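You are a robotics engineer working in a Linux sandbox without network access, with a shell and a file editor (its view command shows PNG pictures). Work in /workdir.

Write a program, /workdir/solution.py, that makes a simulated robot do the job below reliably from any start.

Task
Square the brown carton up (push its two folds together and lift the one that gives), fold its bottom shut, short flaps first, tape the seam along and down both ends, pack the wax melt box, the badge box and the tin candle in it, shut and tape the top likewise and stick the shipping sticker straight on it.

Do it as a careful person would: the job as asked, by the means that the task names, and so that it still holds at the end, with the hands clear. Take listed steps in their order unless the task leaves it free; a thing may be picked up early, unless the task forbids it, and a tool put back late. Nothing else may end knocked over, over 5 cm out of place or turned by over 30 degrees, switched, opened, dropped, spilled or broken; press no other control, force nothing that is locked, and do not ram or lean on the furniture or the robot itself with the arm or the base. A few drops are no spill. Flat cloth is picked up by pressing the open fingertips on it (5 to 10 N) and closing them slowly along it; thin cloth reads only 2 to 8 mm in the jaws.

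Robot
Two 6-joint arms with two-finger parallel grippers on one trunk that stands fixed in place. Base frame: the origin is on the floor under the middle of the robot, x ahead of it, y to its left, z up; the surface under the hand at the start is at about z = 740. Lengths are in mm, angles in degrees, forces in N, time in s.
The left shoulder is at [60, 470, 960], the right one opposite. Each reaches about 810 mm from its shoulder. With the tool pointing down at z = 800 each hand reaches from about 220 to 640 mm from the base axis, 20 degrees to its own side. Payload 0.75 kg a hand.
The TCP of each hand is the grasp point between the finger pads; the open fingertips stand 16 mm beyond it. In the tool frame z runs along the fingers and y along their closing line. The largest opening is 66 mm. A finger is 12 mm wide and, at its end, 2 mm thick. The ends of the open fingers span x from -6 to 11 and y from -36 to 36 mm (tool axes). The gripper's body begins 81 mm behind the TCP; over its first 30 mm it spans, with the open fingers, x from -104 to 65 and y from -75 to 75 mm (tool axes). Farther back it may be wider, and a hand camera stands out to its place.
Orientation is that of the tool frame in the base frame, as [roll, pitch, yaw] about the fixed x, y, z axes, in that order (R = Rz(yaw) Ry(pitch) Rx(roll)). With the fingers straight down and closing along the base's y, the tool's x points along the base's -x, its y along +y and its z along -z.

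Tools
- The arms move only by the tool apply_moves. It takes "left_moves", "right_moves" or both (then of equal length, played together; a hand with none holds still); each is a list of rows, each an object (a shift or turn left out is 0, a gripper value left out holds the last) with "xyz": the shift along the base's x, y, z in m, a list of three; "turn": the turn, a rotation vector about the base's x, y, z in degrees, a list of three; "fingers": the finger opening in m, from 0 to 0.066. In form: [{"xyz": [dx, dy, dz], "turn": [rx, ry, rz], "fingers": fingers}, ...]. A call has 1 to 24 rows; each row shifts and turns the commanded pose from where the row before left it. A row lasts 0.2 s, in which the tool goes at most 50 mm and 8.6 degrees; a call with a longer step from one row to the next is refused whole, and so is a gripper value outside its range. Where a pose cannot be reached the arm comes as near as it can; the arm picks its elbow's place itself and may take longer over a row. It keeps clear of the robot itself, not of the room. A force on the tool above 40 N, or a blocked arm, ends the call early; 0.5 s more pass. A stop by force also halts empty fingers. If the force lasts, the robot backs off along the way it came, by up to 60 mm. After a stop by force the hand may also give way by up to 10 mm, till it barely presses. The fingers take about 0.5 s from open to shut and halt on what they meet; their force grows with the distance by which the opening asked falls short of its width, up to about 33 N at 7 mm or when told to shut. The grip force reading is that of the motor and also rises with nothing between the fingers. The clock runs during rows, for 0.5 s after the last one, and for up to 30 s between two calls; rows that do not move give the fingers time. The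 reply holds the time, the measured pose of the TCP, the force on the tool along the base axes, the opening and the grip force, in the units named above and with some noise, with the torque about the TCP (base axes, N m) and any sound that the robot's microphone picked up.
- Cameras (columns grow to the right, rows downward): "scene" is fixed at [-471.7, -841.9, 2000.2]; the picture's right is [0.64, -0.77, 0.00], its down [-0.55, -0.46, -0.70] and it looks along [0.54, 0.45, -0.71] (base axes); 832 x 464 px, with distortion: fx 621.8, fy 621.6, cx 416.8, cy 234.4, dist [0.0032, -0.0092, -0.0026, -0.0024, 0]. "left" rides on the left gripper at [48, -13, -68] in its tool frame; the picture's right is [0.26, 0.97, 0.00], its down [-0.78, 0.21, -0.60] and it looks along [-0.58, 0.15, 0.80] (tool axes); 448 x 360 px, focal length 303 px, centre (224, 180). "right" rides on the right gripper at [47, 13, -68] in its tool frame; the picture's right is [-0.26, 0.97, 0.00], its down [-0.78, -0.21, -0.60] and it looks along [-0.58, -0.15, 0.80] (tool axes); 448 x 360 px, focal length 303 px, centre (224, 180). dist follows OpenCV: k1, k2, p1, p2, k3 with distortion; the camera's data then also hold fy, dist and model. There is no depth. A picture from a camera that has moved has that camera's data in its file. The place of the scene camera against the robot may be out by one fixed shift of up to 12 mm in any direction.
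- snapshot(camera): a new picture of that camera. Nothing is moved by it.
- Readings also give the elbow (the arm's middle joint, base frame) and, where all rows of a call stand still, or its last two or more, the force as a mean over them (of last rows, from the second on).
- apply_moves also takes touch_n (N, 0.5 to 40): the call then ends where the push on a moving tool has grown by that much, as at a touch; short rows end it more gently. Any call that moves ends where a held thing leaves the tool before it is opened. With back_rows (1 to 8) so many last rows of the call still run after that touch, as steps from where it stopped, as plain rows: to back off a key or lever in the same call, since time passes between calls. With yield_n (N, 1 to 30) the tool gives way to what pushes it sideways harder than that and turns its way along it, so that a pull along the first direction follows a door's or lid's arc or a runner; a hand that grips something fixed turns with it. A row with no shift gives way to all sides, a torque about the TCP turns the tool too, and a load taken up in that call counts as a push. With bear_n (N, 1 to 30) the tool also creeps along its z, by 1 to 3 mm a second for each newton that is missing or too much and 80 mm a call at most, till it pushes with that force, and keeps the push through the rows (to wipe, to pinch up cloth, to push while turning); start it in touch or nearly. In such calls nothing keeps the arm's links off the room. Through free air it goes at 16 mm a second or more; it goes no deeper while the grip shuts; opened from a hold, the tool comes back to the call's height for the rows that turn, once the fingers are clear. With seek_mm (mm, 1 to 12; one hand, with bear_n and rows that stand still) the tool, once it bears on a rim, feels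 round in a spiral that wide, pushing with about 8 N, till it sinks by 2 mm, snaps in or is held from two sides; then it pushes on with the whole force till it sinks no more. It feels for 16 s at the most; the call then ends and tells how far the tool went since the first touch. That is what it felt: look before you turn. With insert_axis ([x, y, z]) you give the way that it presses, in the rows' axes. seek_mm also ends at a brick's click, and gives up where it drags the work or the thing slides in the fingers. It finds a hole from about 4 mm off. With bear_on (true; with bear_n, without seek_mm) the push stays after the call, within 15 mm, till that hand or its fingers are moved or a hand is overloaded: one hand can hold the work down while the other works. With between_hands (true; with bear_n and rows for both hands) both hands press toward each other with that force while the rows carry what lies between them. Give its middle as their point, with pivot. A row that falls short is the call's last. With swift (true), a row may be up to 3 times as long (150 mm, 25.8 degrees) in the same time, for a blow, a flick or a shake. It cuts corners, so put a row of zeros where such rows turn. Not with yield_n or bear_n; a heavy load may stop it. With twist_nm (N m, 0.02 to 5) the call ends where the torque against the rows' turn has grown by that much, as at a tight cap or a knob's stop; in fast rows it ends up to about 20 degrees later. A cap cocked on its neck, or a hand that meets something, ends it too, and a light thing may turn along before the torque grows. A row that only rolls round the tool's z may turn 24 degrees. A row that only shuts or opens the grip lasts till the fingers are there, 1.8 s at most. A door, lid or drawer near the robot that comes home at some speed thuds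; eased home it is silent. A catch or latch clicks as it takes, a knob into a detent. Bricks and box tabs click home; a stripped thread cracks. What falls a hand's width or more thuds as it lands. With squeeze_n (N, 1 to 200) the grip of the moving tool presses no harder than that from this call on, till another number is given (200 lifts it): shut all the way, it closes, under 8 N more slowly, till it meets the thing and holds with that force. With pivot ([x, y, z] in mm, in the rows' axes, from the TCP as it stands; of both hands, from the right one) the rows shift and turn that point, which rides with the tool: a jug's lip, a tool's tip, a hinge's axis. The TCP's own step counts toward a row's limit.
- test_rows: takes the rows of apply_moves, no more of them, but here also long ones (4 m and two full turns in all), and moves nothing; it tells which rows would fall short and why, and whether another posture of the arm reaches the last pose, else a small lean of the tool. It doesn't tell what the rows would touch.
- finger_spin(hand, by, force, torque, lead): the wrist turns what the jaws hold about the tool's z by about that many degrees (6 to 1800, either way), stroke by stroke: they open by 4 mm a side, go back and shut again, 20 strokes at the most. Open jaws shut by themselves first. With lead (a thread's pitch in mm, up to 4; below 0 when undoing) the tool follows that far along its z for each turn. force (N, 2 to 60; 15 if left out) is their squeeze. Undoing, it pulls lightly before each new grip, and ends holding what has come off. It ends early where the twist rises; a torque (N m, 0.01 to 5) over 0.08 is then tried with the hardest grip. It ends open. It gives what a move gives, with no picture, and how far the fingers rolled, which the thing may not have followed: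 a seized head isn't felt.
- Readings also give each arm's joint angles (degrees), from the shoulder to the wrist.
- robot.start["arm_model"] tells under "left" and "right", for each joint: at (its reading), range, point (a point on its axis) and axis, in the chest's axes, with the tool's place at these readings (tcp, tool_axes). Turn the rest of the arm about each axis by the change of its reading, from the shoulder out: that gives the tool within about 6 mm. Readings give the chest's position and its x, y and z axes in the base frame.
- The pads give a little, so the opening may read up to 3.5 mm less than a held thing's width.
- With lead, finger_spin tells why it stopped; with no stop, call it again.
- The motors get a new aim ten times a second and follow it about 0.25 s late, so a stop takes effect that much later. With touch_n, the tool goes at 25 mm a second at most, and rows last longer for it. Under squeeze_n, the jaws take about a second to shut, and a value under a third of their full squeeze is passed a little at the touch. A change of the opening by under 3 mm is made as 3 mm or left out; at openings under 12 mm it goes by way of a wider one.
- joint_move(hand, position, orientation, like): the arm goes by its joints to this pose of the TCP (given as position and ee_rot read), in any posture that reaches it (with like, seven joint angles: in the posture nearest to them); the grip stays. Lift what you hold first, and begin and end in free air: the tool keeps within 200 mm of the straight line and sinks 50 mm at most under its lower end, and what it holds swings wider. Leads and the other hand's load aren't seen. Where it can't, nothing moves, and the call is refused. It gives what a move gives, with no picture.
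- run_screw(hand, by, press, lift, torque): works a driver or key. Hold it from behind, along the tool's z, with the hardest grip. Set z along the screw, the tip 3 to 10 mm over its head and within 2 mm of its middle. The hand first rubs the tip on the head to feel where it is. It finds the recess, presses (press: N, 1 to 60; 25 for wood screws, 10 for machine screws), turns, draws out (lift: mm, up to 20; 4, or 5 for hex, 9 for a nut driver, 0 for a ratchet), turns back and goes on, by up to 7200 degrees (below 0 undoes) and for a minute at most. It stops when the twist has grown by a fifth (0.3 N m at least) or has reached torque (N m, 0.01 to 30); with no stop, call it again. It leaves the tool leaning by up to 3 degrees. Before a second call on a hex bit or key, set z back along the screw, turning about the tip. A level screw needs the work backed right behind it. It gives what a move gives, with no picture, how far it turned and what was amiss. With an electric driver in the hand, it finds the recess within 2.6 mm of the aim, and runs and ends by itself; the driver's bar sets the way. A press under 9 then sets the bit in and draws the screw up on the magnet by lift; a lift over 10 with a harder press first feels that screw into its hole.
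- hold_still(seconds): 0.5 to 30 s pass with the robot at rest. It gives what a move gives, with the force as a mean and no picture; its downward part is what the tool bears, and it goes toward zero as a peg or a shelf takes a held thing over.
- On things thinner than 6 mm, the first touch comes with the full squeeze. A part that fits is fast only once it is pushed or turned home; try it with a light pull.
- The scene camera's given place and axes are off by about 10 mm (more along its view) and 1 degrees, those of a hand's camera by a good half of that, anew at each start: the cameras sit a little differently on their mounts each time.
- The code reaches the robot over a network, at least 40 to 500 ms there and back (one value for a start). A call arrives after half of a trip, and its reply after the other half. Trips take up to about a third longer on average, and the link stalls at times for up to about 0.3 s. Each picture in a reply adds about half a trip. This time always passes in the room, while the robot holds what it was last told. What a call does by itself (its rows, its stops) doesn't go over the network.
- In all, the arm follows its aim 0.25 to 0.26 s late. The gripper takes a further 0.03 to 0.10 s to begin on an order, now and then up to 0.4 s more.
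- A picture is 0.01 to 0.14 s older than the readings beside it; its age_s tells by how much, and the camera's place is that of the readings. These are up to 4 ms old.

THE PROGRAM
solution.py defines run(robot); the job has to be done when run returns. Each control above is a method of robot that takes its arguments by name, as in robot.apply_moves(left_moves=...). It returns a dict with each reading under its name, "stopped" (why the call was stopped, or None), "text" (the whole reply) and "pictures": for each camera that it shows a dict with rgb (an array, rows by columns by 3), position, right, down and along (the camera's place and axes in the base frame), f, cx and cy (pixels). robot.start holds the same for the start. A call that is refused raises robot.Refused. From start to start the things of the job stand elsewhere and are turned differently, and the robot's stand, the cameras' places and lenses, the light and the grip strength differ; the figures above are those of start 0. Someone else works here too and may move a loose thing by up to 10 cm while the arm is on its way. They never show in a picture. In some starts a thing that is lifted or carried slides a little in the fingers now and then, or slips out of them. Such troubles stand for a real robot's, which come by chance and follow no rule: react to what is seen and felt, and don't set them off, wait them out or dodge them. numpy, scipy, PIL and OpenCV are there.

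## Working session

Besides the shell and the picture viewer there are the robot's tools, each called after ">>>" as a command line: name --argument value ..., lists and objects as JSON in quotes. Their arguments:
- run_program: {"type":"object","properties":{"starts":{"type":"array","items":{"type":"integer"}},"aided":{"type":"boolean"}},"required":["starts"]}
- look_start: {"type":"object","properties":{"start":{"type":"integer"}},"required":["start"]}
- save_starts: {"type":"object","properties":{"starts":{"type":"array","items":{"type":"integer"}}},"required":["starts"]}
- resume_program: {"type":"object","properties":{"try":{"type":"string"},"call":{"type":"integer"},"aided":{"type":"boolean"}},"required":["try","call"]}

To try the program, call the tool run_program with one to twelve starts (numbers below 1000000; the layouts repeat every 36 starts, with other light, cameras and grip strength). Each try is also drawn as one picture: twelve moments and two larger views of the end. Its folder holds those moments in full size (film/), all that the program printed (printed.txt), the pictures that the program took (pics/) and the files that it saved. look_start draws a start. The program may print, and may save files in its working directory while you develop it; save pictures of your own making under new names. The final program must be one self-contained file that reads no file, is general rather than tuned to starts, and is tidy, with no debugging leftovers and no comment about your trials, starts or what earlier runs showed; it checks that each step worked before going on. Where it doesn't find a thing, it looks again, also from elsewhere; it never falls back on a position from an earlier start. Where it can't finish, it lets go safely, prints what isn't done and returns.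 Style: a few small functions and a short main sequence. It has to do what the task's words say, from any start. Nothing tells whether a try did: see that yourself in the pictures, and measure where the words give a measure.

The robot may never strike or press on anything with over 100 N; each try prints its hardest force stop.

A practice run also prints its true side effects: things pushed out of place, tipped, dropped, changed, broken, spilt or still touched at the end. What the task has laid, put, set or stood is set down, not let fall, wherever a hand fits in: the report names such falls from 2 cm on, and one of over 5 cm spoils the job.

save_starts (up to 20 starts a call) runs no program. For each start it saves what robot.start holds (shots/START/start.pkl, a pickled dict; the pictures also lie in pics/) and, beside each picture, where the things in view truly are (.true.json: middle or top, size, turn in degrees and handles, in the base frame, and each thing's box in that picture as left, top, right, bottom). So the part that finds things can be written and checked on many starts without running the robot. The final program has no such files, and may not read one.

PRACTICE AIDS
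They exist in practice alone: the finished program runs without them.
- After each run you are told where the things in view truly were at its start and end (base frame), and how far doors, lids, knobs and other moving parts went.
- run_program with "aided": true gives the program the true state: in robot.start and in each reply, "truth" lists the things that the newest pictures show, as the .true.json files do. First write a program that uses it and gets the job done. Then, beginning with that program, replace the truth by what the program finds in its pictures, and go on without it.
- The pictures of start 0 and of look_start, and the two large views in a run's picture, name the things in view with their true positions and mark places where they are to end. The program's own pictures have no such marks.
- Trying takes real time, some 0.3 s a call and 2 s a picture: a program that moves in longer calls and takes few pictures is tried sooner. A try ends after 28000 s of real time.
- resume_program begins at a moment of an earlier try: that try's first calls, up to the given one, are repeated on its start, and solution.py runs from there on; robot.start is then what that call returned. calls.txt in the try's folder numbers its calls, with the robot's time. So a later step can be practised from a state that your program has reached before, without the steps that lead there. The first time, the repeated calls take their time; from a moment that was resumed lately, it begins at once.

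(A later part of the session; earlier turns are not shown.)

```bash
cd /workdir; cat src/p8_*.py
```

```text
# ---------------------------------------------------------------- the tape gun

GUN_PARKING = on_table(420, -650, 5, 29)
GUN_TURNING = GUN_PARKING.carry(Pose(-40 * X, rotation(180 * Y)))
GUN_GRASP = Pose(vec(-53, -17, -20), frame(leaning(X, 13), -X))
GUN_HANDLE, GUN_HUB = block(vec(-90, -17, 2), (128, 19, 27)), drum(vec(37, 10, 25), 35.5, 2)
GUN_FACES = {0: [GUN_HUB, GUN_HANDLE],
             180: [block(vec(-99, -17, 7), (106, 19, 27)), GUN_HUB[GUN_HUB[:, 1] > 26] - vec(4, 1, 46)]}
GUN_ON_EDGE = [block(vec(-130, 0, -30), (106, 28, 22)), drum(ZERO, 53.5, 50) @ rotation(90 * X)]
ROLLER = vec(141.5, -50.5, 0)
GUN_OUTLINE = np.vstack([drum(ROLLER - UP, 12.5, 56), drum(vec(33, 9, -1), 53.5, 56),
                         [(-45, -32, -29), (-45, 22, -29), (-152, -17, -15)]])
ON_THE_END, SWIVEL = 120.5, 2.4
# The fingers' place along the parked gun, their height, and the hand's lean towards its handle.
TURNING_OVER = [(70, 0, 0), (35, 120, -8), (-10, 280, -25), (-25, 280, 45),
                (-45, 190, 40), (-85, 100, 28), (-110, 0, 13)]
# The roller's height over the top, and the gun's pitch.
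UP_THE_FAR_END = [(-50, 83), (-50, 83), (-48, 83), (-36, 81), (-24, 79), (-13, 77), (-6, 76)]
DOWN_THE_NEAR_END = (-10, -16, -25, -34, -43, -51)
# The roller's place along the seam and over the top, the gun's pitch, and the push along the seam and upwards.
ONTO_THE_TOP = [(120.5, 0, 74, -7, 0), (120.5, 7, 72, -5, -1), (114, 15, 68, -1.5, -.5), (96, 15, 66, 0, 0), (93, 13, 66, 0, -7),
                (85, 13, 66, 0, -11), (74, 13, 66, 0, -11), (62, 13, 66, 0, -11)]
ALONG_THE_SEAM = [(40, 13, 60, 0, -11), (10, 13, 54, 0, -11), (-20, 13, 48, 0, -11), (-50, 13, 42, 0, -11),
                  (-80, 13, 38, 0, -11), (-95, 13, 35, 0, -11), (-106, 13, 32, 0, -11), (-117, 12, 28, 0, -6),
                  (-126, 6, 24, 0, -1), (-126, -6, 20, 1, 0)]


def grasp_gun(job, grasp, way):
    """Takes the lying gun by its handle, in a posture that can follow the way."""
    rig, arm, gun, before = job.rig, job.rig.right, job.gun, job.gun.pose
    rig.enter({arm: [before.carry(grasp).moved(130 * UP).opened(OPEN), *way]})
    if gun.locate([rig.view(arm), rig.view()], same_face=True) and before.steps_to(gun.pose, 25, 10) > 1:
        raise Trouble("the tape gun has been moved")
    grasp = gun.pose.carry(grasp).opened(46)
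    rig.go(arm, grasp.moved(50 * UP), free=True)
    rig.go(arm, grasp, step=15, touch_n=18)
    rig.take_hold(arm, 20)


def release_gun(job, place):
    rig, arm = job.rig, job.rig.right
    rig.grip(arm, 46)
    rig.go(arm, arm.goal.moved(110 * UP))
    rig.leave(arm)
    job.gun.pose = place


def handle_grasp(along, slant, tilt=0, side=-1):
    axes = rotation(tilt * X) @ frame(leaning(X, slant), side * X)
    return Pose(vec(along, -17, 0) + TIP * axes[:, 2], axes)


def topple_gun(job):
    """For a gun that has come to stand on its edge: a push at the top of its roll lays it flat."""
    rig, arm, obstacles = job.rig, job.rig.right, job.obstacles()
    gun = Thing("tape gun", ("red",), (306, 50, 114), 360, {0: GUN_ON_EDGE}, sure=.2, also=("tape",))
    job.find(gun)

    def path_with(way, lean, side):
        axes = rotation(lean * Y) @ frame(-UP, side * Y)
        return [gun.pose.carry(Pose(vec(0, way * across, up), axes)).opened(OPEN)
                for across, up in ((-65, 130), (-65, 28), (35, 28), (35, 130))]

    def score(path):
        fallen = 1.4 * path[2].p - .4 * path[1].p - 55 * UP
        return min(leeway(arm, path, obstacles, path[1:3]), gap(obstacles, [block(fallen, (110, 110, 58))]),
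                   fallen[0] - rig.table_front - 30)

    first = 1 if gun.pose.R[:, 1] @ (GUN_PARKING.p - gun.pose.p) > 0 else -1
    path = choose(itertools.starmap(path_with, itertools.product((first, -first), (0, 20, -20), (1, -1))), score, 8)
    rig.enter({arm: path})
    rig.go(arm, *path[1:], step=15, touch_n=18)
    rig.leave(arm)


def turn_gun_over(job):
    """For a gun on its wrong face: lifted by its handle's end, it swivels to hang, and is swung over and laid down."""
    rig, arm = job.rig, job.rig.right
    path = arm.easiest([GUN_PARKING.carry(handle_grasp(along, -lean, 0, side)).moved(height * UP)
                        for along, height, lean in TURNING_OVER] for side in (1, -1))
    grasp_gun(job, GUN_TURNING.inverse().carry(path[0]), path)
    rig.go(arm, *path[1:], step=20, turn=6)
    release_gun(job, GUN_PARKING)


def slide_gun(job, place):
    """Slides the gun to the place; one that has fallen may need another grasp, two goes, or to be turned over."""
    try:
        job.find(job.gun, sweeps=1)
    except Trouble:
        return topple_gun(job)
    arm, start = job.rig.right, job.gun.pose
    wrong_face = bool(start.R[2, 2] < 0)
    place = GUN_TURNING if wrong_face else place
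    if start.steps_to(place, 25, 12) == 1:
        return turn_gun_over(job) if wrong_face else True
    grasps = [GUN_GRASP][wrong_face:] + [handle_grasp(-85, slant, tilt + 180 * wrong_face, side) for tilt in (0, 20, -20)
                                         for slant in (0, 20, -20, -45) for side in (-1, 1)]
    ends = [place, start.towards(place, .5), start._replace(p=(start.p + place.p) / 2)]

    def way(end, grasp):
        return [start.carry(grasp).moved(3 * UP), end.carry(grasp).moved(3 * UP), end.carry(grasp)]

    obstacles = job.obstacles()
    end, grasp = choose(itertools.product(ends, grasps), lambda option: leeway(arm, way(*option), obstacles, way(*option)), 8)
    grasp_gun(job, grasp, way(end, grasp))
    job.rig.go(arm, *way(end, grasp), step=15, turn=4)
    release_gun(job, end)


def upright_gun(roller, u, pitch):
    axes = frame(np.cross(u, UP), slope(u, -pitch))
    return Pose(roller - axes @ ROLLER, axes)


def raising(lying):
    """The gun's way to upright. Its nose stays on the table, since carried level it would swivel in the fingers."""
    hand, way = lying.carry(GUN_GRASP).p, []
    for part in np.linspace(0, 1, 11):
        axes = lying.towards(upright_gun(ZERO, heading(-55), 80), part).R
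        x, y, _ = hand + part * vec(76, 124, 0) - axes @ GUN_GRASP.p
        lift = np.interp(part, (0, .25, .6, 1), (0, 2, 2, 32))
        way.append(Pose(vec(x, y, TABLE + lift - (GUN_OUTLINE @ axes[2]).min()), axes))
    return way


def rolling(carton, hold, along, height, pitch, forward=0, upward=0):
    """The hand's pose for the roller to press on the carton there."""
    gun = upright_gun(carton.at(along, 0, height), carton.u, pitch)
    return gun.carry(hold).pushing(forward * carton.u + upward * UP)


def bear_gun(arm, hold):
    arm.tool, arm.centre, arm.weight = *placed(hold.inverse(), [ROLLER, vec(26, 0, 0)]), 4


def slipped(slide, swivel):
    """The hand's pose on the gun, which always swivels a little under its weight."""
    return Pose(GUN_GRASP.p - slide * X, rotation(-swivel * Y) @ GUN_GRASP.R)


def see_hold(job):
    """Measures how the gun sits in the fingers, and makes sure that the carton has stayed."""
    rig, hand = job.rig, job.rig.right.pose
    views = look(rig, rig.left, job.carton.at(-70, 110, 240), hand.p) + [rig.view()]
    (slide, swivel, *_), quality = fit(lambda n: placed(hand.moved(n[2:]).carry(slipped(*n[:2]).inverse()), [GUN_HANDLE]),
                                       (0, SWIVEL, 0, 0, 0), (8, 3, 3, 3, .5), views, job.gun.colours)
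    job.check_carton(views[-1:])
    if quality < .25 or abs(slide) > 18 or abs(swivel - SWIVEL) > 7:
        raise Trouble("the tape gun has slipped in the fingers")
    return slipped(slide, (swivel + SWIVEL) / 2)


def holding_paths(carton, lean):
    """The left hand first holds both long flaps down, then, out of the gun's way, only the carton."""
    back = heading(carton.angle + 150)
    across = Pose(carton.at(-40, 0, 4), frame(leaning(back, lean), back))
    aside = Pose(carton.at(-10, 58, 4), frame(leaning(carton.w, 50), -carton.w))
    return [across.moved(110 * UP + 70 * carton.w).opened(OPEN), across.moved(62 * UP),
            across.pushing(-8 * UP), across.pushing(-16 * UP),
            across, across.moved(30 * UP + 10 * carton.w), across.moved(40 * UP + 130 * carton.w), aside.moved(40 * UP),
            aside.pushing(-8 * UP), aside.pushing(-15 * UP)]


def lowest_pitch(roller_height):
    """A low pitch keeps the blade off the near end and the twist on the grip small; the robot's platform limits it."""
    return max(13, 20 + .37 * (835 - roller_height))


def run_gun(job, hold):
    """Rolls the tape up the far end, along the seam and down the near end, and tilts the gun there till it cuts.

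    Tape that sticks is heard ripping off the roll.
    """
    rig, (left, right), carton = job.rig, job.rig.arms, job.carton
    holding = left.easiest(holding_paths(carton, lean) for lean in (40, 45, 50))
    top, aside = carton.at(0, 0, 0), 0

    def roller():
        return right.pose.p + right.pose.R @ right.tool - top

    def roll(*step):
        nonlocal aside
        rig.go(right, rolling(carton, hold, *step).moved(aside * carton.w), step=5, turn=3)
        aside = np.clip(aside - .6 * roller() @ carton.w, -12, 12)

    def roll_on_end(steps, inward, push):
        rips, most = rig.heard.count("rip"), push + 3.5
        for height, pitch in steps:
            roll(-inward * ON_THE_END, height, pitch, inward * push)
            push = push if rig.heard.count("rip") > rips else min(push + 1.2, most)

    rig.enter({left: holding})
    rig.go(left, holding[1], free=True)
    rig.go(left, *holding[2:4], step=8)
    rig.go(right, rolling(carton, hold, 140, -50, 83), rolling(carton, hold, 130, -50, 83), step=15, free=True)
    rig.heard = ""
    for push in (9.5, 12, 14):
        if rig.heard.count("rip") < 2:
            roll_on_end(UP_THE_FAR_END, -1, push)
    if "rip" not in rig.heard:
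        raise Trouble("the tape did not stick to the far end")
    for step in ONTO_THE_TOP:
        roll(*step)
    rig.go(left, *holding[4:8], step=25)
    rig.go(left, *holding[8:], step=8)
    for along, height, *rest in ALONG_THE_SEAM:
        roll(along, min(height, roller()[2] + 3) if along > -100 else height, *rest)
    steps = [(height, lowest_pitch(top[2] + height)) for height in DOWN_THE_NEAR_END]
    rig.heard = ""
    roll_on_end(steps, 1, 10.5)
    for pitch in np.arange(max(steps[-1][1], 27) + 5, 60, 5):
        if "snap" not in rig.heard:
            roll(-ON_THE_END, -52, pitch, 7)


def lay_gun_down(job, way, hold):
    """From anywhere on the carton, back along the way that it was raised."""
    rig, (left, right), carton = job.rig, job.rig.arms, job.carton
    roller = right.pose.p + right.pose.R @ right.tool
    if right.opening > 12 and abs((roller - carton.pose.p) @ carton.w) < 60:
        off = right.pose.moved(20 * unit(roller - carton.pose.p))
        rig.strive(right, off, off.moved(max(0, carton.at(0, 0, 35)[2] - roller[2]) * UP), step=15)
        rig.back_off(left)
        way = way[:-1] + [upright_gun(carton.at(10, -170, 35), heading(carton.angle - 15), 65)]
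    rig.retrace(right, [pose.carry(hold) for pose in way])
    right.drop_load()
    release_gun(job, way[0])


def shows_tape(views, points, across, normal, enough):
    """Whether each of the points of a face is more orange, in some view of that face, than the card beside it."""
    def contrast(view):
        warmth = [sample(paint(view)["warmth"], view.project(points + off * across), np.nan) for off in (-10, 10, -46, 46)]
        return np.nan_to_num(np.minimum(*warmth[:2]) - np.maximum(*warmth[2:]))

    seen = [contrast(view) for view in views if unit(view.camera.p - points[0]) @ normal > .25]
    return np.max([np.zeros(len(points)), *seen], axis=0) > enough


def seam_is_taped(job, carton):
    return shows_tape(job.views, np.array([carton.at(along, 0, 0) for along in range(-91, 92, 14)]), carton.w, UP, .4)


def is_taped(job):
    """Whether the pictures show tape all along the seam and down the near end."""
    carton = job.carton
    if min(carton.left, carton.right) < 80 or not seam_is_taped(job, carton).all():
        return False
    end = np.array([carton.at(-HALF_LENGTH - 2, 0, -down) for down in (18, 28, 38)])
    views = job.views + look(job.rig, job.rig.left, carton.at(-225, 70, 160), end[1])
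    return shows_tape(views, end, carton.w, -carton.u, .1).all()


def is_in_sealing_place(job, distance, turn):
    """Tells whether the carton stands where it can be sealed; if not, it is taken there."""
    carton = job.carton
    if any(carton.is_at(place, distance, turn) for place in SEALING_PLACES):
        return True
    if carton.right < 80:
        drag(job, SEALING_PLACES)
    else:
        clasp(job, job.clear_place(SEALING_PLACES, lambda place: carton.put(place).parts()))


def tape(job):
    rig, arm, carton = job.rig, job.rig.right, job.see_carton()
    if is_taped(job):
        return True
    if not is_in_sealing_place(job, 20, 6):
        return False
    job.repeat(slide_gun, GUN_PARKING, tries=9)
    grasp_gun(job, GUN_GRASP, [pose.carry(GUN_GRASP) for pose in raising(job.gun.pose)[:2]])
    way = raising(job.gun.pose) + [upright_gun(carton.at(150, -170, -20), heading(carton.angle - 25), 83)]
    fresh, hold = slipped(0, SWIVEL), slipped(80, SWIVEL)  # till it is seen, it may have slid to the handle's end
    bear_gun(arm, fresh)
    try:
        rig.go(arm, *[pose.carry(fresh) for pose in way[1:]], rolling(carton, fresh, 140, -20, 83), step=20, turn=5, free=True)
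        hold = see_hold(job)
        bear_gun(arm, hold)
        job.expect(carton._replace(left=90, right=90, near=90, far=90))
        run_gun(job, hold)
    finally:
        lay_gun_down(job, way, hold)
```

```bash
cd /workdir; cat src/p8b*.py src/p9*.py; cat tools/mock.py tools/mock_extra.py tools/mockall
```

```text
# ---------------------------------------------------------------- the shut carton

TURNING_PLACES = [(x, -110 - 20 * k, angle) for x, angle in ((330, 2), (315, 8)) for k in range(5)]


def clasping_paths(job, carton, place, turning):
    """Both hands' paths to hold the carton by its long sides and take it to the place, turned over or not.

    One hand is open and the other nearly shut, so that three points are sure to bear.
    """
    def tips(arm, part, lift, off=0, push=10):
        x, y, angle = carton[:3] + part * (vec(*place) - carton[:3])
        turn, inward = 180 * part * turning, -arm.side * Y
        lean = 12 - turn / 7.5
        height = 108 * sind(turn) + max(126 * cosd(turn), -54 * cosd(turn)) if turning else carton.pose.p[2] - TABLE
        body = on_table(x, y, angle, height + lift).carry(Pose(ZERO, rotation(turn * Y)))
        hand = Pose(-(79 + off) * inward + (0 if turning else 32) * UP, frame(slope(inward, -lean), UP if turning else -UP))
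        return body.carry(hand).opened(OPEN if arm.side > 0 or off > 30 else 15).pushing(push * body.R @ inward)

    lift = 20 if turning else 5
    return {arm: [tips(arm, 0, 150, 50, 0), tips(arm, 0, 0, 20, 0), tips(arm, 0, 0, 0, 0), tips(arm, 0, 0),
                  *[tips(arm, part, lift) for part in np.linspace(0, 1, 13)],
                  tips(arm, 1, -3), tips(arm, 1, 0, 0, 0), tips(arm, 1, 0, 20, 0), tips(arm, 1, 170, 40, 0)]
            for arm in job.rig.arms}


def clasp(job, place, turning=False):
    rig, carton = job.rig, job.carton
    paths = clasping_paths(job, carton, place, turning)
    job.approach(paths, Carton(*place, stance="upright") if turning else carton.put(place))
    for first, last, step in ((1, 2, 30), (2, 4, 8), (4, -4, 20), (-4, -2, 8), (-2, None, 25)):
        rig.move({arm: path[first:last] for arm, path in paths.items()}, step=step, turn=6, free=first == 1)
    rig.leave(*rig.arms)


def turn_over(job):
    """Turns the carton end over end onto its taped bottom; first it is moved, if there is no room for that."""
    carton = Carton(*job.see_carton()[:4], 90, 90, 90, 90, "inverted")
    if seam_is_taped(job, carton).mean() < .5:
        job.carton = job.carton if job.carton.stance == "upright" else Carton(*carton[:4], stance="upright")
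        return True
    job.carton = carton

    def sweep(start, place):
        path = clasping_paths(job, start, place, True)[job.rig.left]
        flared = Carton(*place, left=-70, right=-70, stance="upright")
        return [part for pose in path[1:-1] for part in placed(pose, HAND_PARTS)] + flared.parts()

    place = job.clear_place(TURNING_PLACES, lambda place: sweep(carton.put(place), place))
    clasp(job, place, turning=carton.is_at(place) or job.room(sweep(carton, place)) > 12)


def open_out(job):
    """Bends the long top flaps outwards, to make room for the hand."""
    carton = job.see_carton()
    if max(carton.left, carton.right) < -30:
        return True
    bend(job, {arm: arm.side * carton.w for arm in job.rig.arms}, max(carton.left, carton.right), -70,
         lambda angle: (58, 20), (0, 25, -25), carton._replace(left=-42, right=-42))


# ---------------------------------------------------------------- the sticker

STICKER_PLACE = vec(14, 30, 0)  # along and across the carton's top
PEELING = [(0, 0), (-10, 3), (-30, 10), (-55, 30), (-80, 70), (-90, 130)]  # along the sticker, and up
LAYING = [(-25, 130), (-25, 85), (-25, 55), (-28, 45), (-34, 35), (-39, 25), (-42, 16), (-44, 9), (-45, 4)]
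LETTING_GO = [(-49, 4), (-54, 5), (-60, 8), (-75, 16), (-100, 40), (-110, 120)]


def peeling_path(feeder, grasp, twist):
    peel = [feeder.carry(Pose(vec(along * cosd(twist) ** 1.5 - 71, 0, 37.5 + up), np.eye(3))).carry(grasp)
            for along, up in PEELING]
    before = peel[0].moved(-45 * peel[0].R[:, 2])
    return [before.moved(110 * UP).opened(OPEN), before.opened(30), *peel]


def laying_path(carton, grasp):
    return [Pose(carton.at(*STICKER_PLACE + (along, 0, up)), carton.pose.R @ rotation(7 * Y)).carry(grasp)
            for along, up in LAYING + LETTING_GO]


def pressing_path(carton):
    presses = [Pose(carton.at(*STICKER_PLACE + (along, 0, 1)), frame(leaning(-carton.w, 25), carton.w))
               for along in (26, 0, -22, -42, 40)]
    return [presses[0].moved(100 * UP - 110 * carton.w).opened(OPEN), *presses]


def peel_sticker(job):
    """The left fingers take the sticker's free end, straight on or over a corner; gives their grasp on it."""
    rig, arm, obstacles = job.rig, job.rig.left, cKDTree(cloud(job.carton.parts()))
    job.find(job.feeder)

    def way_with(twist, side):
        grasp = Pose(-np.clip(twist, -26, 26) * Y, rotation(twist * slope(X, 65)) @ frame(slope(X, -25), side * Y))
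        return grasp, peeling_path(job.feeder.pose, grasp, twist) + laying_path(job.carton, grasp)

    grasp, path = choose((way_with(twist, side) for twist in sorted(range(-72, 73, 12), key=abs) for side in (1, -1)),
                         lambda way: leeway(arm, way[1], obstacles, way[1][1:7]), 12)
    rig.enter({arm: path})
    rig.go(arm, path[1], free=True)
    rig.go(arm, path[2], step=10, free=True)
    rig.grip(arm, 0, squeeze_n=12)
    rig.go(arm, *path[3:3 + len(PEELING)], step=12, free=True)
    return grasp


def lay_sticker(job, grasp):
    """The left hand lays it down, and draws back from under its end while the right fingertips press it on."""
    rig, (left, right) = job.rig, job.rig.arms
    rig.enter({right: pressing_path(job.carton)})
    carton, quality = place_carton([rig.view(), rig.view(right)], job.carton)
    if quality > .5 and not carton.is_at(job.carton[:3], 8, 4):
        job.carton = carton
    job.expect()
    path, (_, *presses) = laying_path(job.carton, grasp), pressing_path(job.carton)
    rig.go(left, path[0], free=True)
    rig.go(left, *path[1:len(LAYING)], step=6)
    rig.go(right, presses[0].moved(40 * UP).opened(20), free=True)
    for k, press in enumerate(presses):
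        rig.go(right, press.moved(12 * UP), press.pushing(-10 * UP), step=6)
        if k == 1:
            rig.grip(left, 10)
            rig.go(left, *path[len(LAYING):-1], step=6)
            rig.go(left, path[-1])
        rig.go(right, press.moved(12 * UP), step=6)
    rig.go(right, presses[-1].moved(100 * UP))
    rig.leave(left, right)


def sticker_on(job):
    """The sticker's place along and across the carton's top and its turn there, if it is seen."""
    carton = job.carton

    def shape(numbers):
        pose = Pose(carton.at(*numbers[:2], .5), rotation((carton.angle + numbers[2]) * UP))
        return placed(pose, [block(ZERO, (114, 76, .2))])

    numbers, quality = best_fit(shape, [STICKER_PLACE], (20, 20, 15), job.views, WHITE)
    return numbers if quality > .5 else None


def label(job):
    job.see_carton()
    place = sticker_on(job)
    if place is None:
        if is_in_sealing_place(job, 35, 15):
            lay_sticker(job, peel_sticker(job))
        return False
    if abs(wrap(place[2], 90)) > 8:
        raise Trouble("the sticker is on, but askew")
    return True


# ---------------------------------------------------------------- the job

def clear_the_bench(job):
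    job.repeat(slide_gun, GUN_PARKING)
    for good in sorted(job.goods, key=lambda good: norm(good.pose.p - job.rig.left.shoulder)):
        job.repeat(park, good)


def erect(job):
    job.repeat(square_up)


def stand(job):
    job.repeat(stand_on_end)


def shut_bottom(job):
    job.repeat(shut_flaps, STANDING_PLACES)


def tape_bottom(job):
    job.repeat(tape, tries=5)


def flip(job):
    job.repeat(turn_over)


def flare(job):
    job.repeat(open_out)


def fill(job):
    for good in job.goods:
        job.repeat(pack, good)


def shut_top(job):
    job.repeat(shut_flaps, PACKING_PLACES)


def tape_top(job):
    job.repeat(tape, tries=5)


def gun_back(job):
    job.repeat(slide_gun, job.gun_place, tries=9)


def sticker(job):
    job.repeat(label)


STEPS = [find_everything, clear_the_bench, erect, stand, shut_bottom, tape_bottom, flip, flare, fill, shut_top, tape_top, gun_back, sticker]
import sys,glob,time,traceback,collections,os,json
sys.path.insert(0,'/workdir/tools')
from layouts import truth
exec(''.join(open(f).read() for f in sorted(glob.glob('/workdir/src/p*.py'))))
np.set_printoptions(precision=0,suppress=True,linewidth=200)
W={}
def caller():
    f=sys._getframe(2); names=[]
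    while f:
        if f.f_code.co_name=='repeat': return names[-1]
        names.append(f.f_code.co_name); f=f.f_back
    return names[0]
def note(k,v,extra=''):
    if v<W.get(k,(1e9,))[0]: W[k]=(round(float(v)),extra)
class Rig(Rig):
    def __init__(s,r):
        s.left=Arm('left',1,vec(340,220,1030)); s.right=Arm('right',-1,vec(360,-400,1030)); s.arms=(s.left,s.right); s.heard=''
        for a in s.arms:
            a.mount=Pose(vec(48,-13*a.side,-84),frame(vec(-.58,.15*a.side,.8),vec(.26*a.side,.97,0))); s.jump(a,vec(45,15,85,0,80,45)); a.opening=66; a.force=a.torque=ZERO
    def jump(s,a,q): a.q=q; a.pose=a.goal=a.forward(q)
    def move(s,paths,step=40,turn=7,**k):
        c=caller()
        for a,path in paths.items():
            for p in path:
                n=a.goal.steps_to(p,30,12)
                for i in range(1,n+1):
                    x=a.goal.towards(p,i/n); a.q=a.nearest(a.postures(x),a.q); e=a.follow([x],a.q)[0]; note((c,a.name[0],'ease'),e,(x.p,a.q))
                    H=cloud(placed(x,HAND_PARTS))
                    if x.p[2]<950:
                        note((c,a.name[0],'feeder'),s.feeder.query(H,distance_upper_bound=40)[0].min())
                        note((c,a.name[0],'platform'),np.maximum(H[:,0]-178,H[:,2]-845).min(),x.p)
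                a.pose=a.goal=p.opened(None)
                if p.fingers: a.opening=p.fingers
        s.heard+='rip '+'snap'*int(abs(s.right.pose.R[2,0])>.78)
    def take_hold(s,a,w,**k): a.opening=w
    def touch_table(s,arms): return {a:742 for a in arms}
    def wait(s,t): pass
    def view(s,a=None): return None
    def back_off(s,*arms):
        if len(arms)>1: raise
        super().back_off(*arms)
Thing.locate=lambda s,*a,**k:True
fit_carton=lambda v,g:(g[0],1)
if os.path.exists('/workdir/tools/mock_extra.py'): exec(open('/workdir/tools/mock_extra.py').read())
_cp=Job.clear_place
def cp(s,places,sweep):
    p=_cp(s,places,sweep); g=gap(s.rig.feeder,sweep(p)); note((caller(),'carton','feeder'),g,np.array(p))
    if places.index(p): W[(caller(),'place',str(np.round(p)))]=(0,'')
    return p
Job.clear_place=cp
_carry=carry
def carry(job,arm,good,path):
    W[('carry',good.name[:3],arm.name[0],str(path[1].p[:2]),str(path[-1].p[:2]),round(np.degrees(np.arccos(min(1,-path[1].R[2,2])))))]=(-1 if '-c' in sys.argv else 99,''); _carry(job,arm,good,path)
EXTRA=json.load(open('/workdir/tools/truths.json')) if os.path.exists('/workdir/tools/truths.json') else {}
def setup(s):
    T=truth(s); T.update(EXTRA.get(str(s),{})); job=Job(None)
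    for t,n in zip((*job.goods,job.gun),('wax melt box','badge box','tin candle','red tape gun')):
        d=T.get(n) or dict(centre=(450,-620) if 'gun' in n else (240,420),yaw=0); t.pose=t.lying(*d['centre'][:2],d['yaw'])
    k=T['shipping sticker']; job.feeder.pose=job.feeder.lying(*(vec(*k['centre'])+26*heading(k['yaw']+90))[:2],k['yaw']+90); job.gun_place=job.gun.pose
    c=T.get('brown carton') or dict(centre=(420,-250,0),yaw=-90); job.carton=Carton(*(vec(*c['centre'])+75*heading(c['yaw']))[:2],c['yaw'],2)
    job.rig.feeder=cKDTree(cloud(placed(job.feeder.pose,job.feeder.solids)))
    return job
if __name__=='__main__':
  S=[int(a) for a in sys.argv[1:] if a.isdigit()] or range(36)
  for s in S:
    W.clear(); job=setup(s); t=time.time()
    try:
        for step in STEPS[1:]: step(job)
    except Exception as e: print(s,'FAIL',step.__name__,traceback.format_exc()[-500:] if not isinstance(e,Trouble) else e)
    lim={'ease':4,'feeder':10,'platform':3}
    print(s,'%.0fs'%(time.time()-t),*[f"\n    {' '.join(map(str,k))} {v[0]} {v[1]}".replace('array','') for k,v in W.items() if v[0]<lim.get(k[2],1) or '-v' in sys.argv and v[0]<40])
look=lambda *a,**k:[]
see_hold=lambda job:slipped(0,SWIVEL)
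seam_is_taped=lambda job,c:np.array([job.carton.stance=="inverted"])
is_taped=lambda job:min(job.carton.left,job.carton.right)>80
is_packed=lambda job,good:True
Job.find=lambda s,t,**k:None
def _see(s):
    if s.guesses: s.carton,s.guesses=s.guesses[0],[]
    return s.carton
Job.see_carton=_see
sticker_on=lambda job:getattr(job,'stuck',None)
_label=label
def label(job):
    p=job.see_carton()[:3]; r=_label(job)
    if job.see_carton()[:3]==p: job.stuck=1
    else: W[('label','place',str(np.round(job.carton[:3])))]=(0,'')
    return r
_clasp=clasp
def clasp(job,place,turning=False):
    if not turning: W[('shift','place',str(np.round(place)))]=(0,'')
    _clasp(job,place,turning)
_sp=sticking_path
def sticking_path(job,side,twist):
    W[('twist','','')]=(0 if twist else 1,twist); return _sp(job,side,twist)
_bend=bend
def bend(job,sides,first,last,*a):
    if last<100: return _bend(job,sides,first,last,*a)
    P=job.carton.parts(); tree=cKDTree(np.vstack([p[0]+np.array(list(itertools.product(np.linspace(0,1,70),np.linspace(0,1,25),(0,1))))@(p[[4,2,1]]-p[0]) for p in (P[1],P[7])])); mv=job.rig.move
    def move(paths,**k):
        for arm,path in paths.items():
            for p in path:
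                H=np.vstack([h[0]+np.array(list(itertools.product(*[np.linspace(0,1,14)]*3)))@(h[[4,2,1]]-h[0]) for h in placed(p,HAND_PARTS[4:])])
                note(('short '+job.carton.stance,arm.name[0],'rail'),tree.query(H,distance_upper_bound=40)[0].min())
        mv(paths,**k)
    job.rig.move=move; _bend(job,sides,first,last,*a); job.rig.move=mv
#!/bin/bash
cd /workdir; (python3 tools/mock.py "$@" $(seq 0 17) > /tmp/m1.txt 2>&1 &  python3 tools/mock.py "$@" $(seq 18 35) > /tmp/m2.txt 2>&1; wait); cat /tmp/m1.txt /tmp/m2.txt | grep -v '^[0-9]* [0-9]*s$' | tr -s ' ' | tr -d '.'
```

```bash
cd /workdir; cat tools/ed.py; cat tools/off.py; cat tools/st; cat tools/layouts.py | head -30; ls runs | tail -20; df -h /workdir | tail -1
```

```text
def sub(f,a,b):
    import glob
    f=glob.glob(f'/workdir/src/{f}_*.py')[0] if '/' not in f else f
    s=open(f).read(); assert s.count(a)==1,(f,a[:60],s.count(a)); open(f,'w').write(s.replace(a,b))
def redo(f,name,new):
    """replace a top-level def/class (or indented method if name starts with spaces)"""
    import glob,re
    f=glob.glob(f'/workdir/src/{f}_*.py')[0] if '/' not in f else f
    L=open(f).read().split('\n'); ind=len(name)-len(name.lstrip()); pre=' '*ind
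    i=[k for k,l in enumerate(L) if l.startswith((pre+'def '+name.strip()+'(',pre+'class '+name.strip()))]; assert len(i)==1,(f,name,i); i=i[0]; j=i+1
    while j<len(L) and (not L[j].strip() or len(L[j])-len(L[j].lstrip())>ind): j+=1
    while not L[j-1].strip(): j-=1
    open(f,'w').write('\n'.join(L[:i]+(new.strip('\n').split('\n') if new else [])+L[j+(0 if new else 2-ind//4):]))
# offline: rebuild the views of a run
import sys,glob,pickle,time,os
exec(''.join(open(f).read() for f in sorted(glob.glob('/workdir/src/p*.py'))))
np.set_printoptions(precision=1,suppress=True,linewidth=200)
class FakeRig(Rig):
    def __init__(s): 
        s.left=Arm('left',1,ZERO); s.right=Arm('right',-1,ZERO); s.arms=(s.left,s.right)
def load(run):
    d=sorted(glob.glob(f'/workdir/runs/{run}*'))[0]; D=pickle.load(open(d+'/shots.pkl','rb')); rig=FakeRig(); rig.scene_error=D['scene']
    for a,(o,t,m,g) in zip(rig.arms,D['cal']): a.offsets,a.shift,a.mount,a.given_mount=o,t,Pose(*m),Pose(*g)
    V=[]; T={}
    for s in D['shots']:
        arm={'left':rig.left,'right':rig.right}.get(s['cam'])
        if arm: arm.q=s['q']; arm.opening=s['opening']
        v=View(rig,arm,dict(s['pic'],rgb=cv2.imread(f"{d}/v{s['n']:03d}_{s['cam']}.png")[...,::-1].copy())); v.truth=s['truth']; v.n=s['n']; v.by=s['by']; v.poses=s['poses']; V.append(v)
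        for k,t in v.truth.items(): T.setdefault(k,t)
    cams={None:'scene',rig.left:'left',rig.right:'right'}
    rig.table_tones={a:(D["tones"][n] if D.get("tones") else ZERO) for a,n in cams.items()}
    return rig,V,T
def draw(v,parts,col=(0,255,0),im=None):
    im=v.rgb[...,::-1].copy() if im is None else im
    m,_=outline(v,parts)
    for p in mark_pixels(v,parts,m): cv2.circle(im,tuple(np.int32(np.round(p))),0,col,-1)
    return im
def sheet(ims,cols,W=448,out='/workdir/view/a.png'):
    o=[]
    for i in ims:
        h=int(W*.8); k=min(W/i.shape[1],h/i.shape[0]); i=cv2.resize(i,None,fx=k,fy=k,interpolation=cv2.INTER_AREA if k<1 else cv2.INTER_CUBIC); c=np.zeros((h,W,3),np.uint8); c[:min(h,i.shape[0]),:min(W,i.shape[1])]=i[:h,:W]; o.append(c)
    while len(o)%cols: o.append(o[0]*0)
    cv2.imwrite(out,np.vstack([np.hstack(o[i:i+cols]) for i in range(0,len(o),cols)]))
PAL=dict(table=(200,200,200),white=(255,255,255),wall=(120,160,120),card=(60,110,170),tape=(0,120,255),red=(0,0,220),yellow=(0,230,230),pink=(200,100,255),teal=(170,170,0),dark=(0,0,0))
def seg(v): L=paint(v); return np.uint8(sum(L[k][...,None]*np.array(c) for k,c in PAL.items()))
#!/bin/bash
# st RUN STEP [pattern]: the log of one step
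sed -n "/^==== $2/,/^==== [^F]/p" /workdir/runs/$1/log.txt | sed -n '1p;2,${/^==== [a-z]/q;p}' | grep -E "${3:-##|====|!}" | sed 's/ *(\([0-9]*\)s) / /; s/^ *//' | cut -c1-${W:-200}
import json,glob,numpy as np,cv2
def truth(s):
    T={}
    for f in glob.glob(f'/workdir/shots/{s}/pics/*.true.json'):
        d=json.load(open(f))
        for t in (d if isinstance(d,list) else d.get('things',d)): T[t['name']]=t
    return T
if __name__=='__main__':
  ims=[]; k=.2
  for s in range(36):
    T=truth(s); im=np.full((135,270,3),255,np.uint8); px=lambda P:np.int32([( (470-p[1])*k,(800-p[0])*k) for p in P])
    cv2.line(im,*map(tuple,px([(170,470),(170,-870)])),(0,0,0)); cv2.circle(im,tuple(px([(400,0)])[0]),2,(0,0,255),-1)
    for n,col in (('brown carton',(60,120,180)),('wax melt box',(0,200,220)),('badge box',(180,80,255)),('tin candle',(160,160,0)),('label feeder',(120,0,0)),('red tape gun',(0,0,220))):
        t=T.get(n)
        if not t: continue
        a=np.radians(t['yaw']); u=np.array([np.cos(a),np.sin(a)]); v=np.array([-u[1],u[0]]); c=np.array(t['centre'][:2]); L,W=t['size'][:2]
        if n=='brown carton': c=c+75*u; L,W=360,252
        cv2.polylines(im,[px([c+u*L/2*i+v*W/2*j for i,j in((1,1),(1,-1),(-1,-1),(-1,1))])],True,col,1,cv2.LINE_AA)
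    cv2.putText(im,str(s),(2,12),0,.45,(0,0,0)); cv2.rectangle(im,(0,0),(269,134),(200,200,200)); ims.append(im)
  cv2.imwrite('/workdir/view/a.png',np.vstack([np.hstack(ims[i:i+6]) for i in range(0,36,6)]))
085_start3
085_start33
085_start8
086_start33
087_start16
087_start24
087_start3
088_start24
089_start1
089_start13
089_start15
089_start17
089_start20
089_start24
089_start3
089_start34
089_start36
089_start38
089_start5
089_start8
/dev/vda        252G  5.7G   76G   7% /
```

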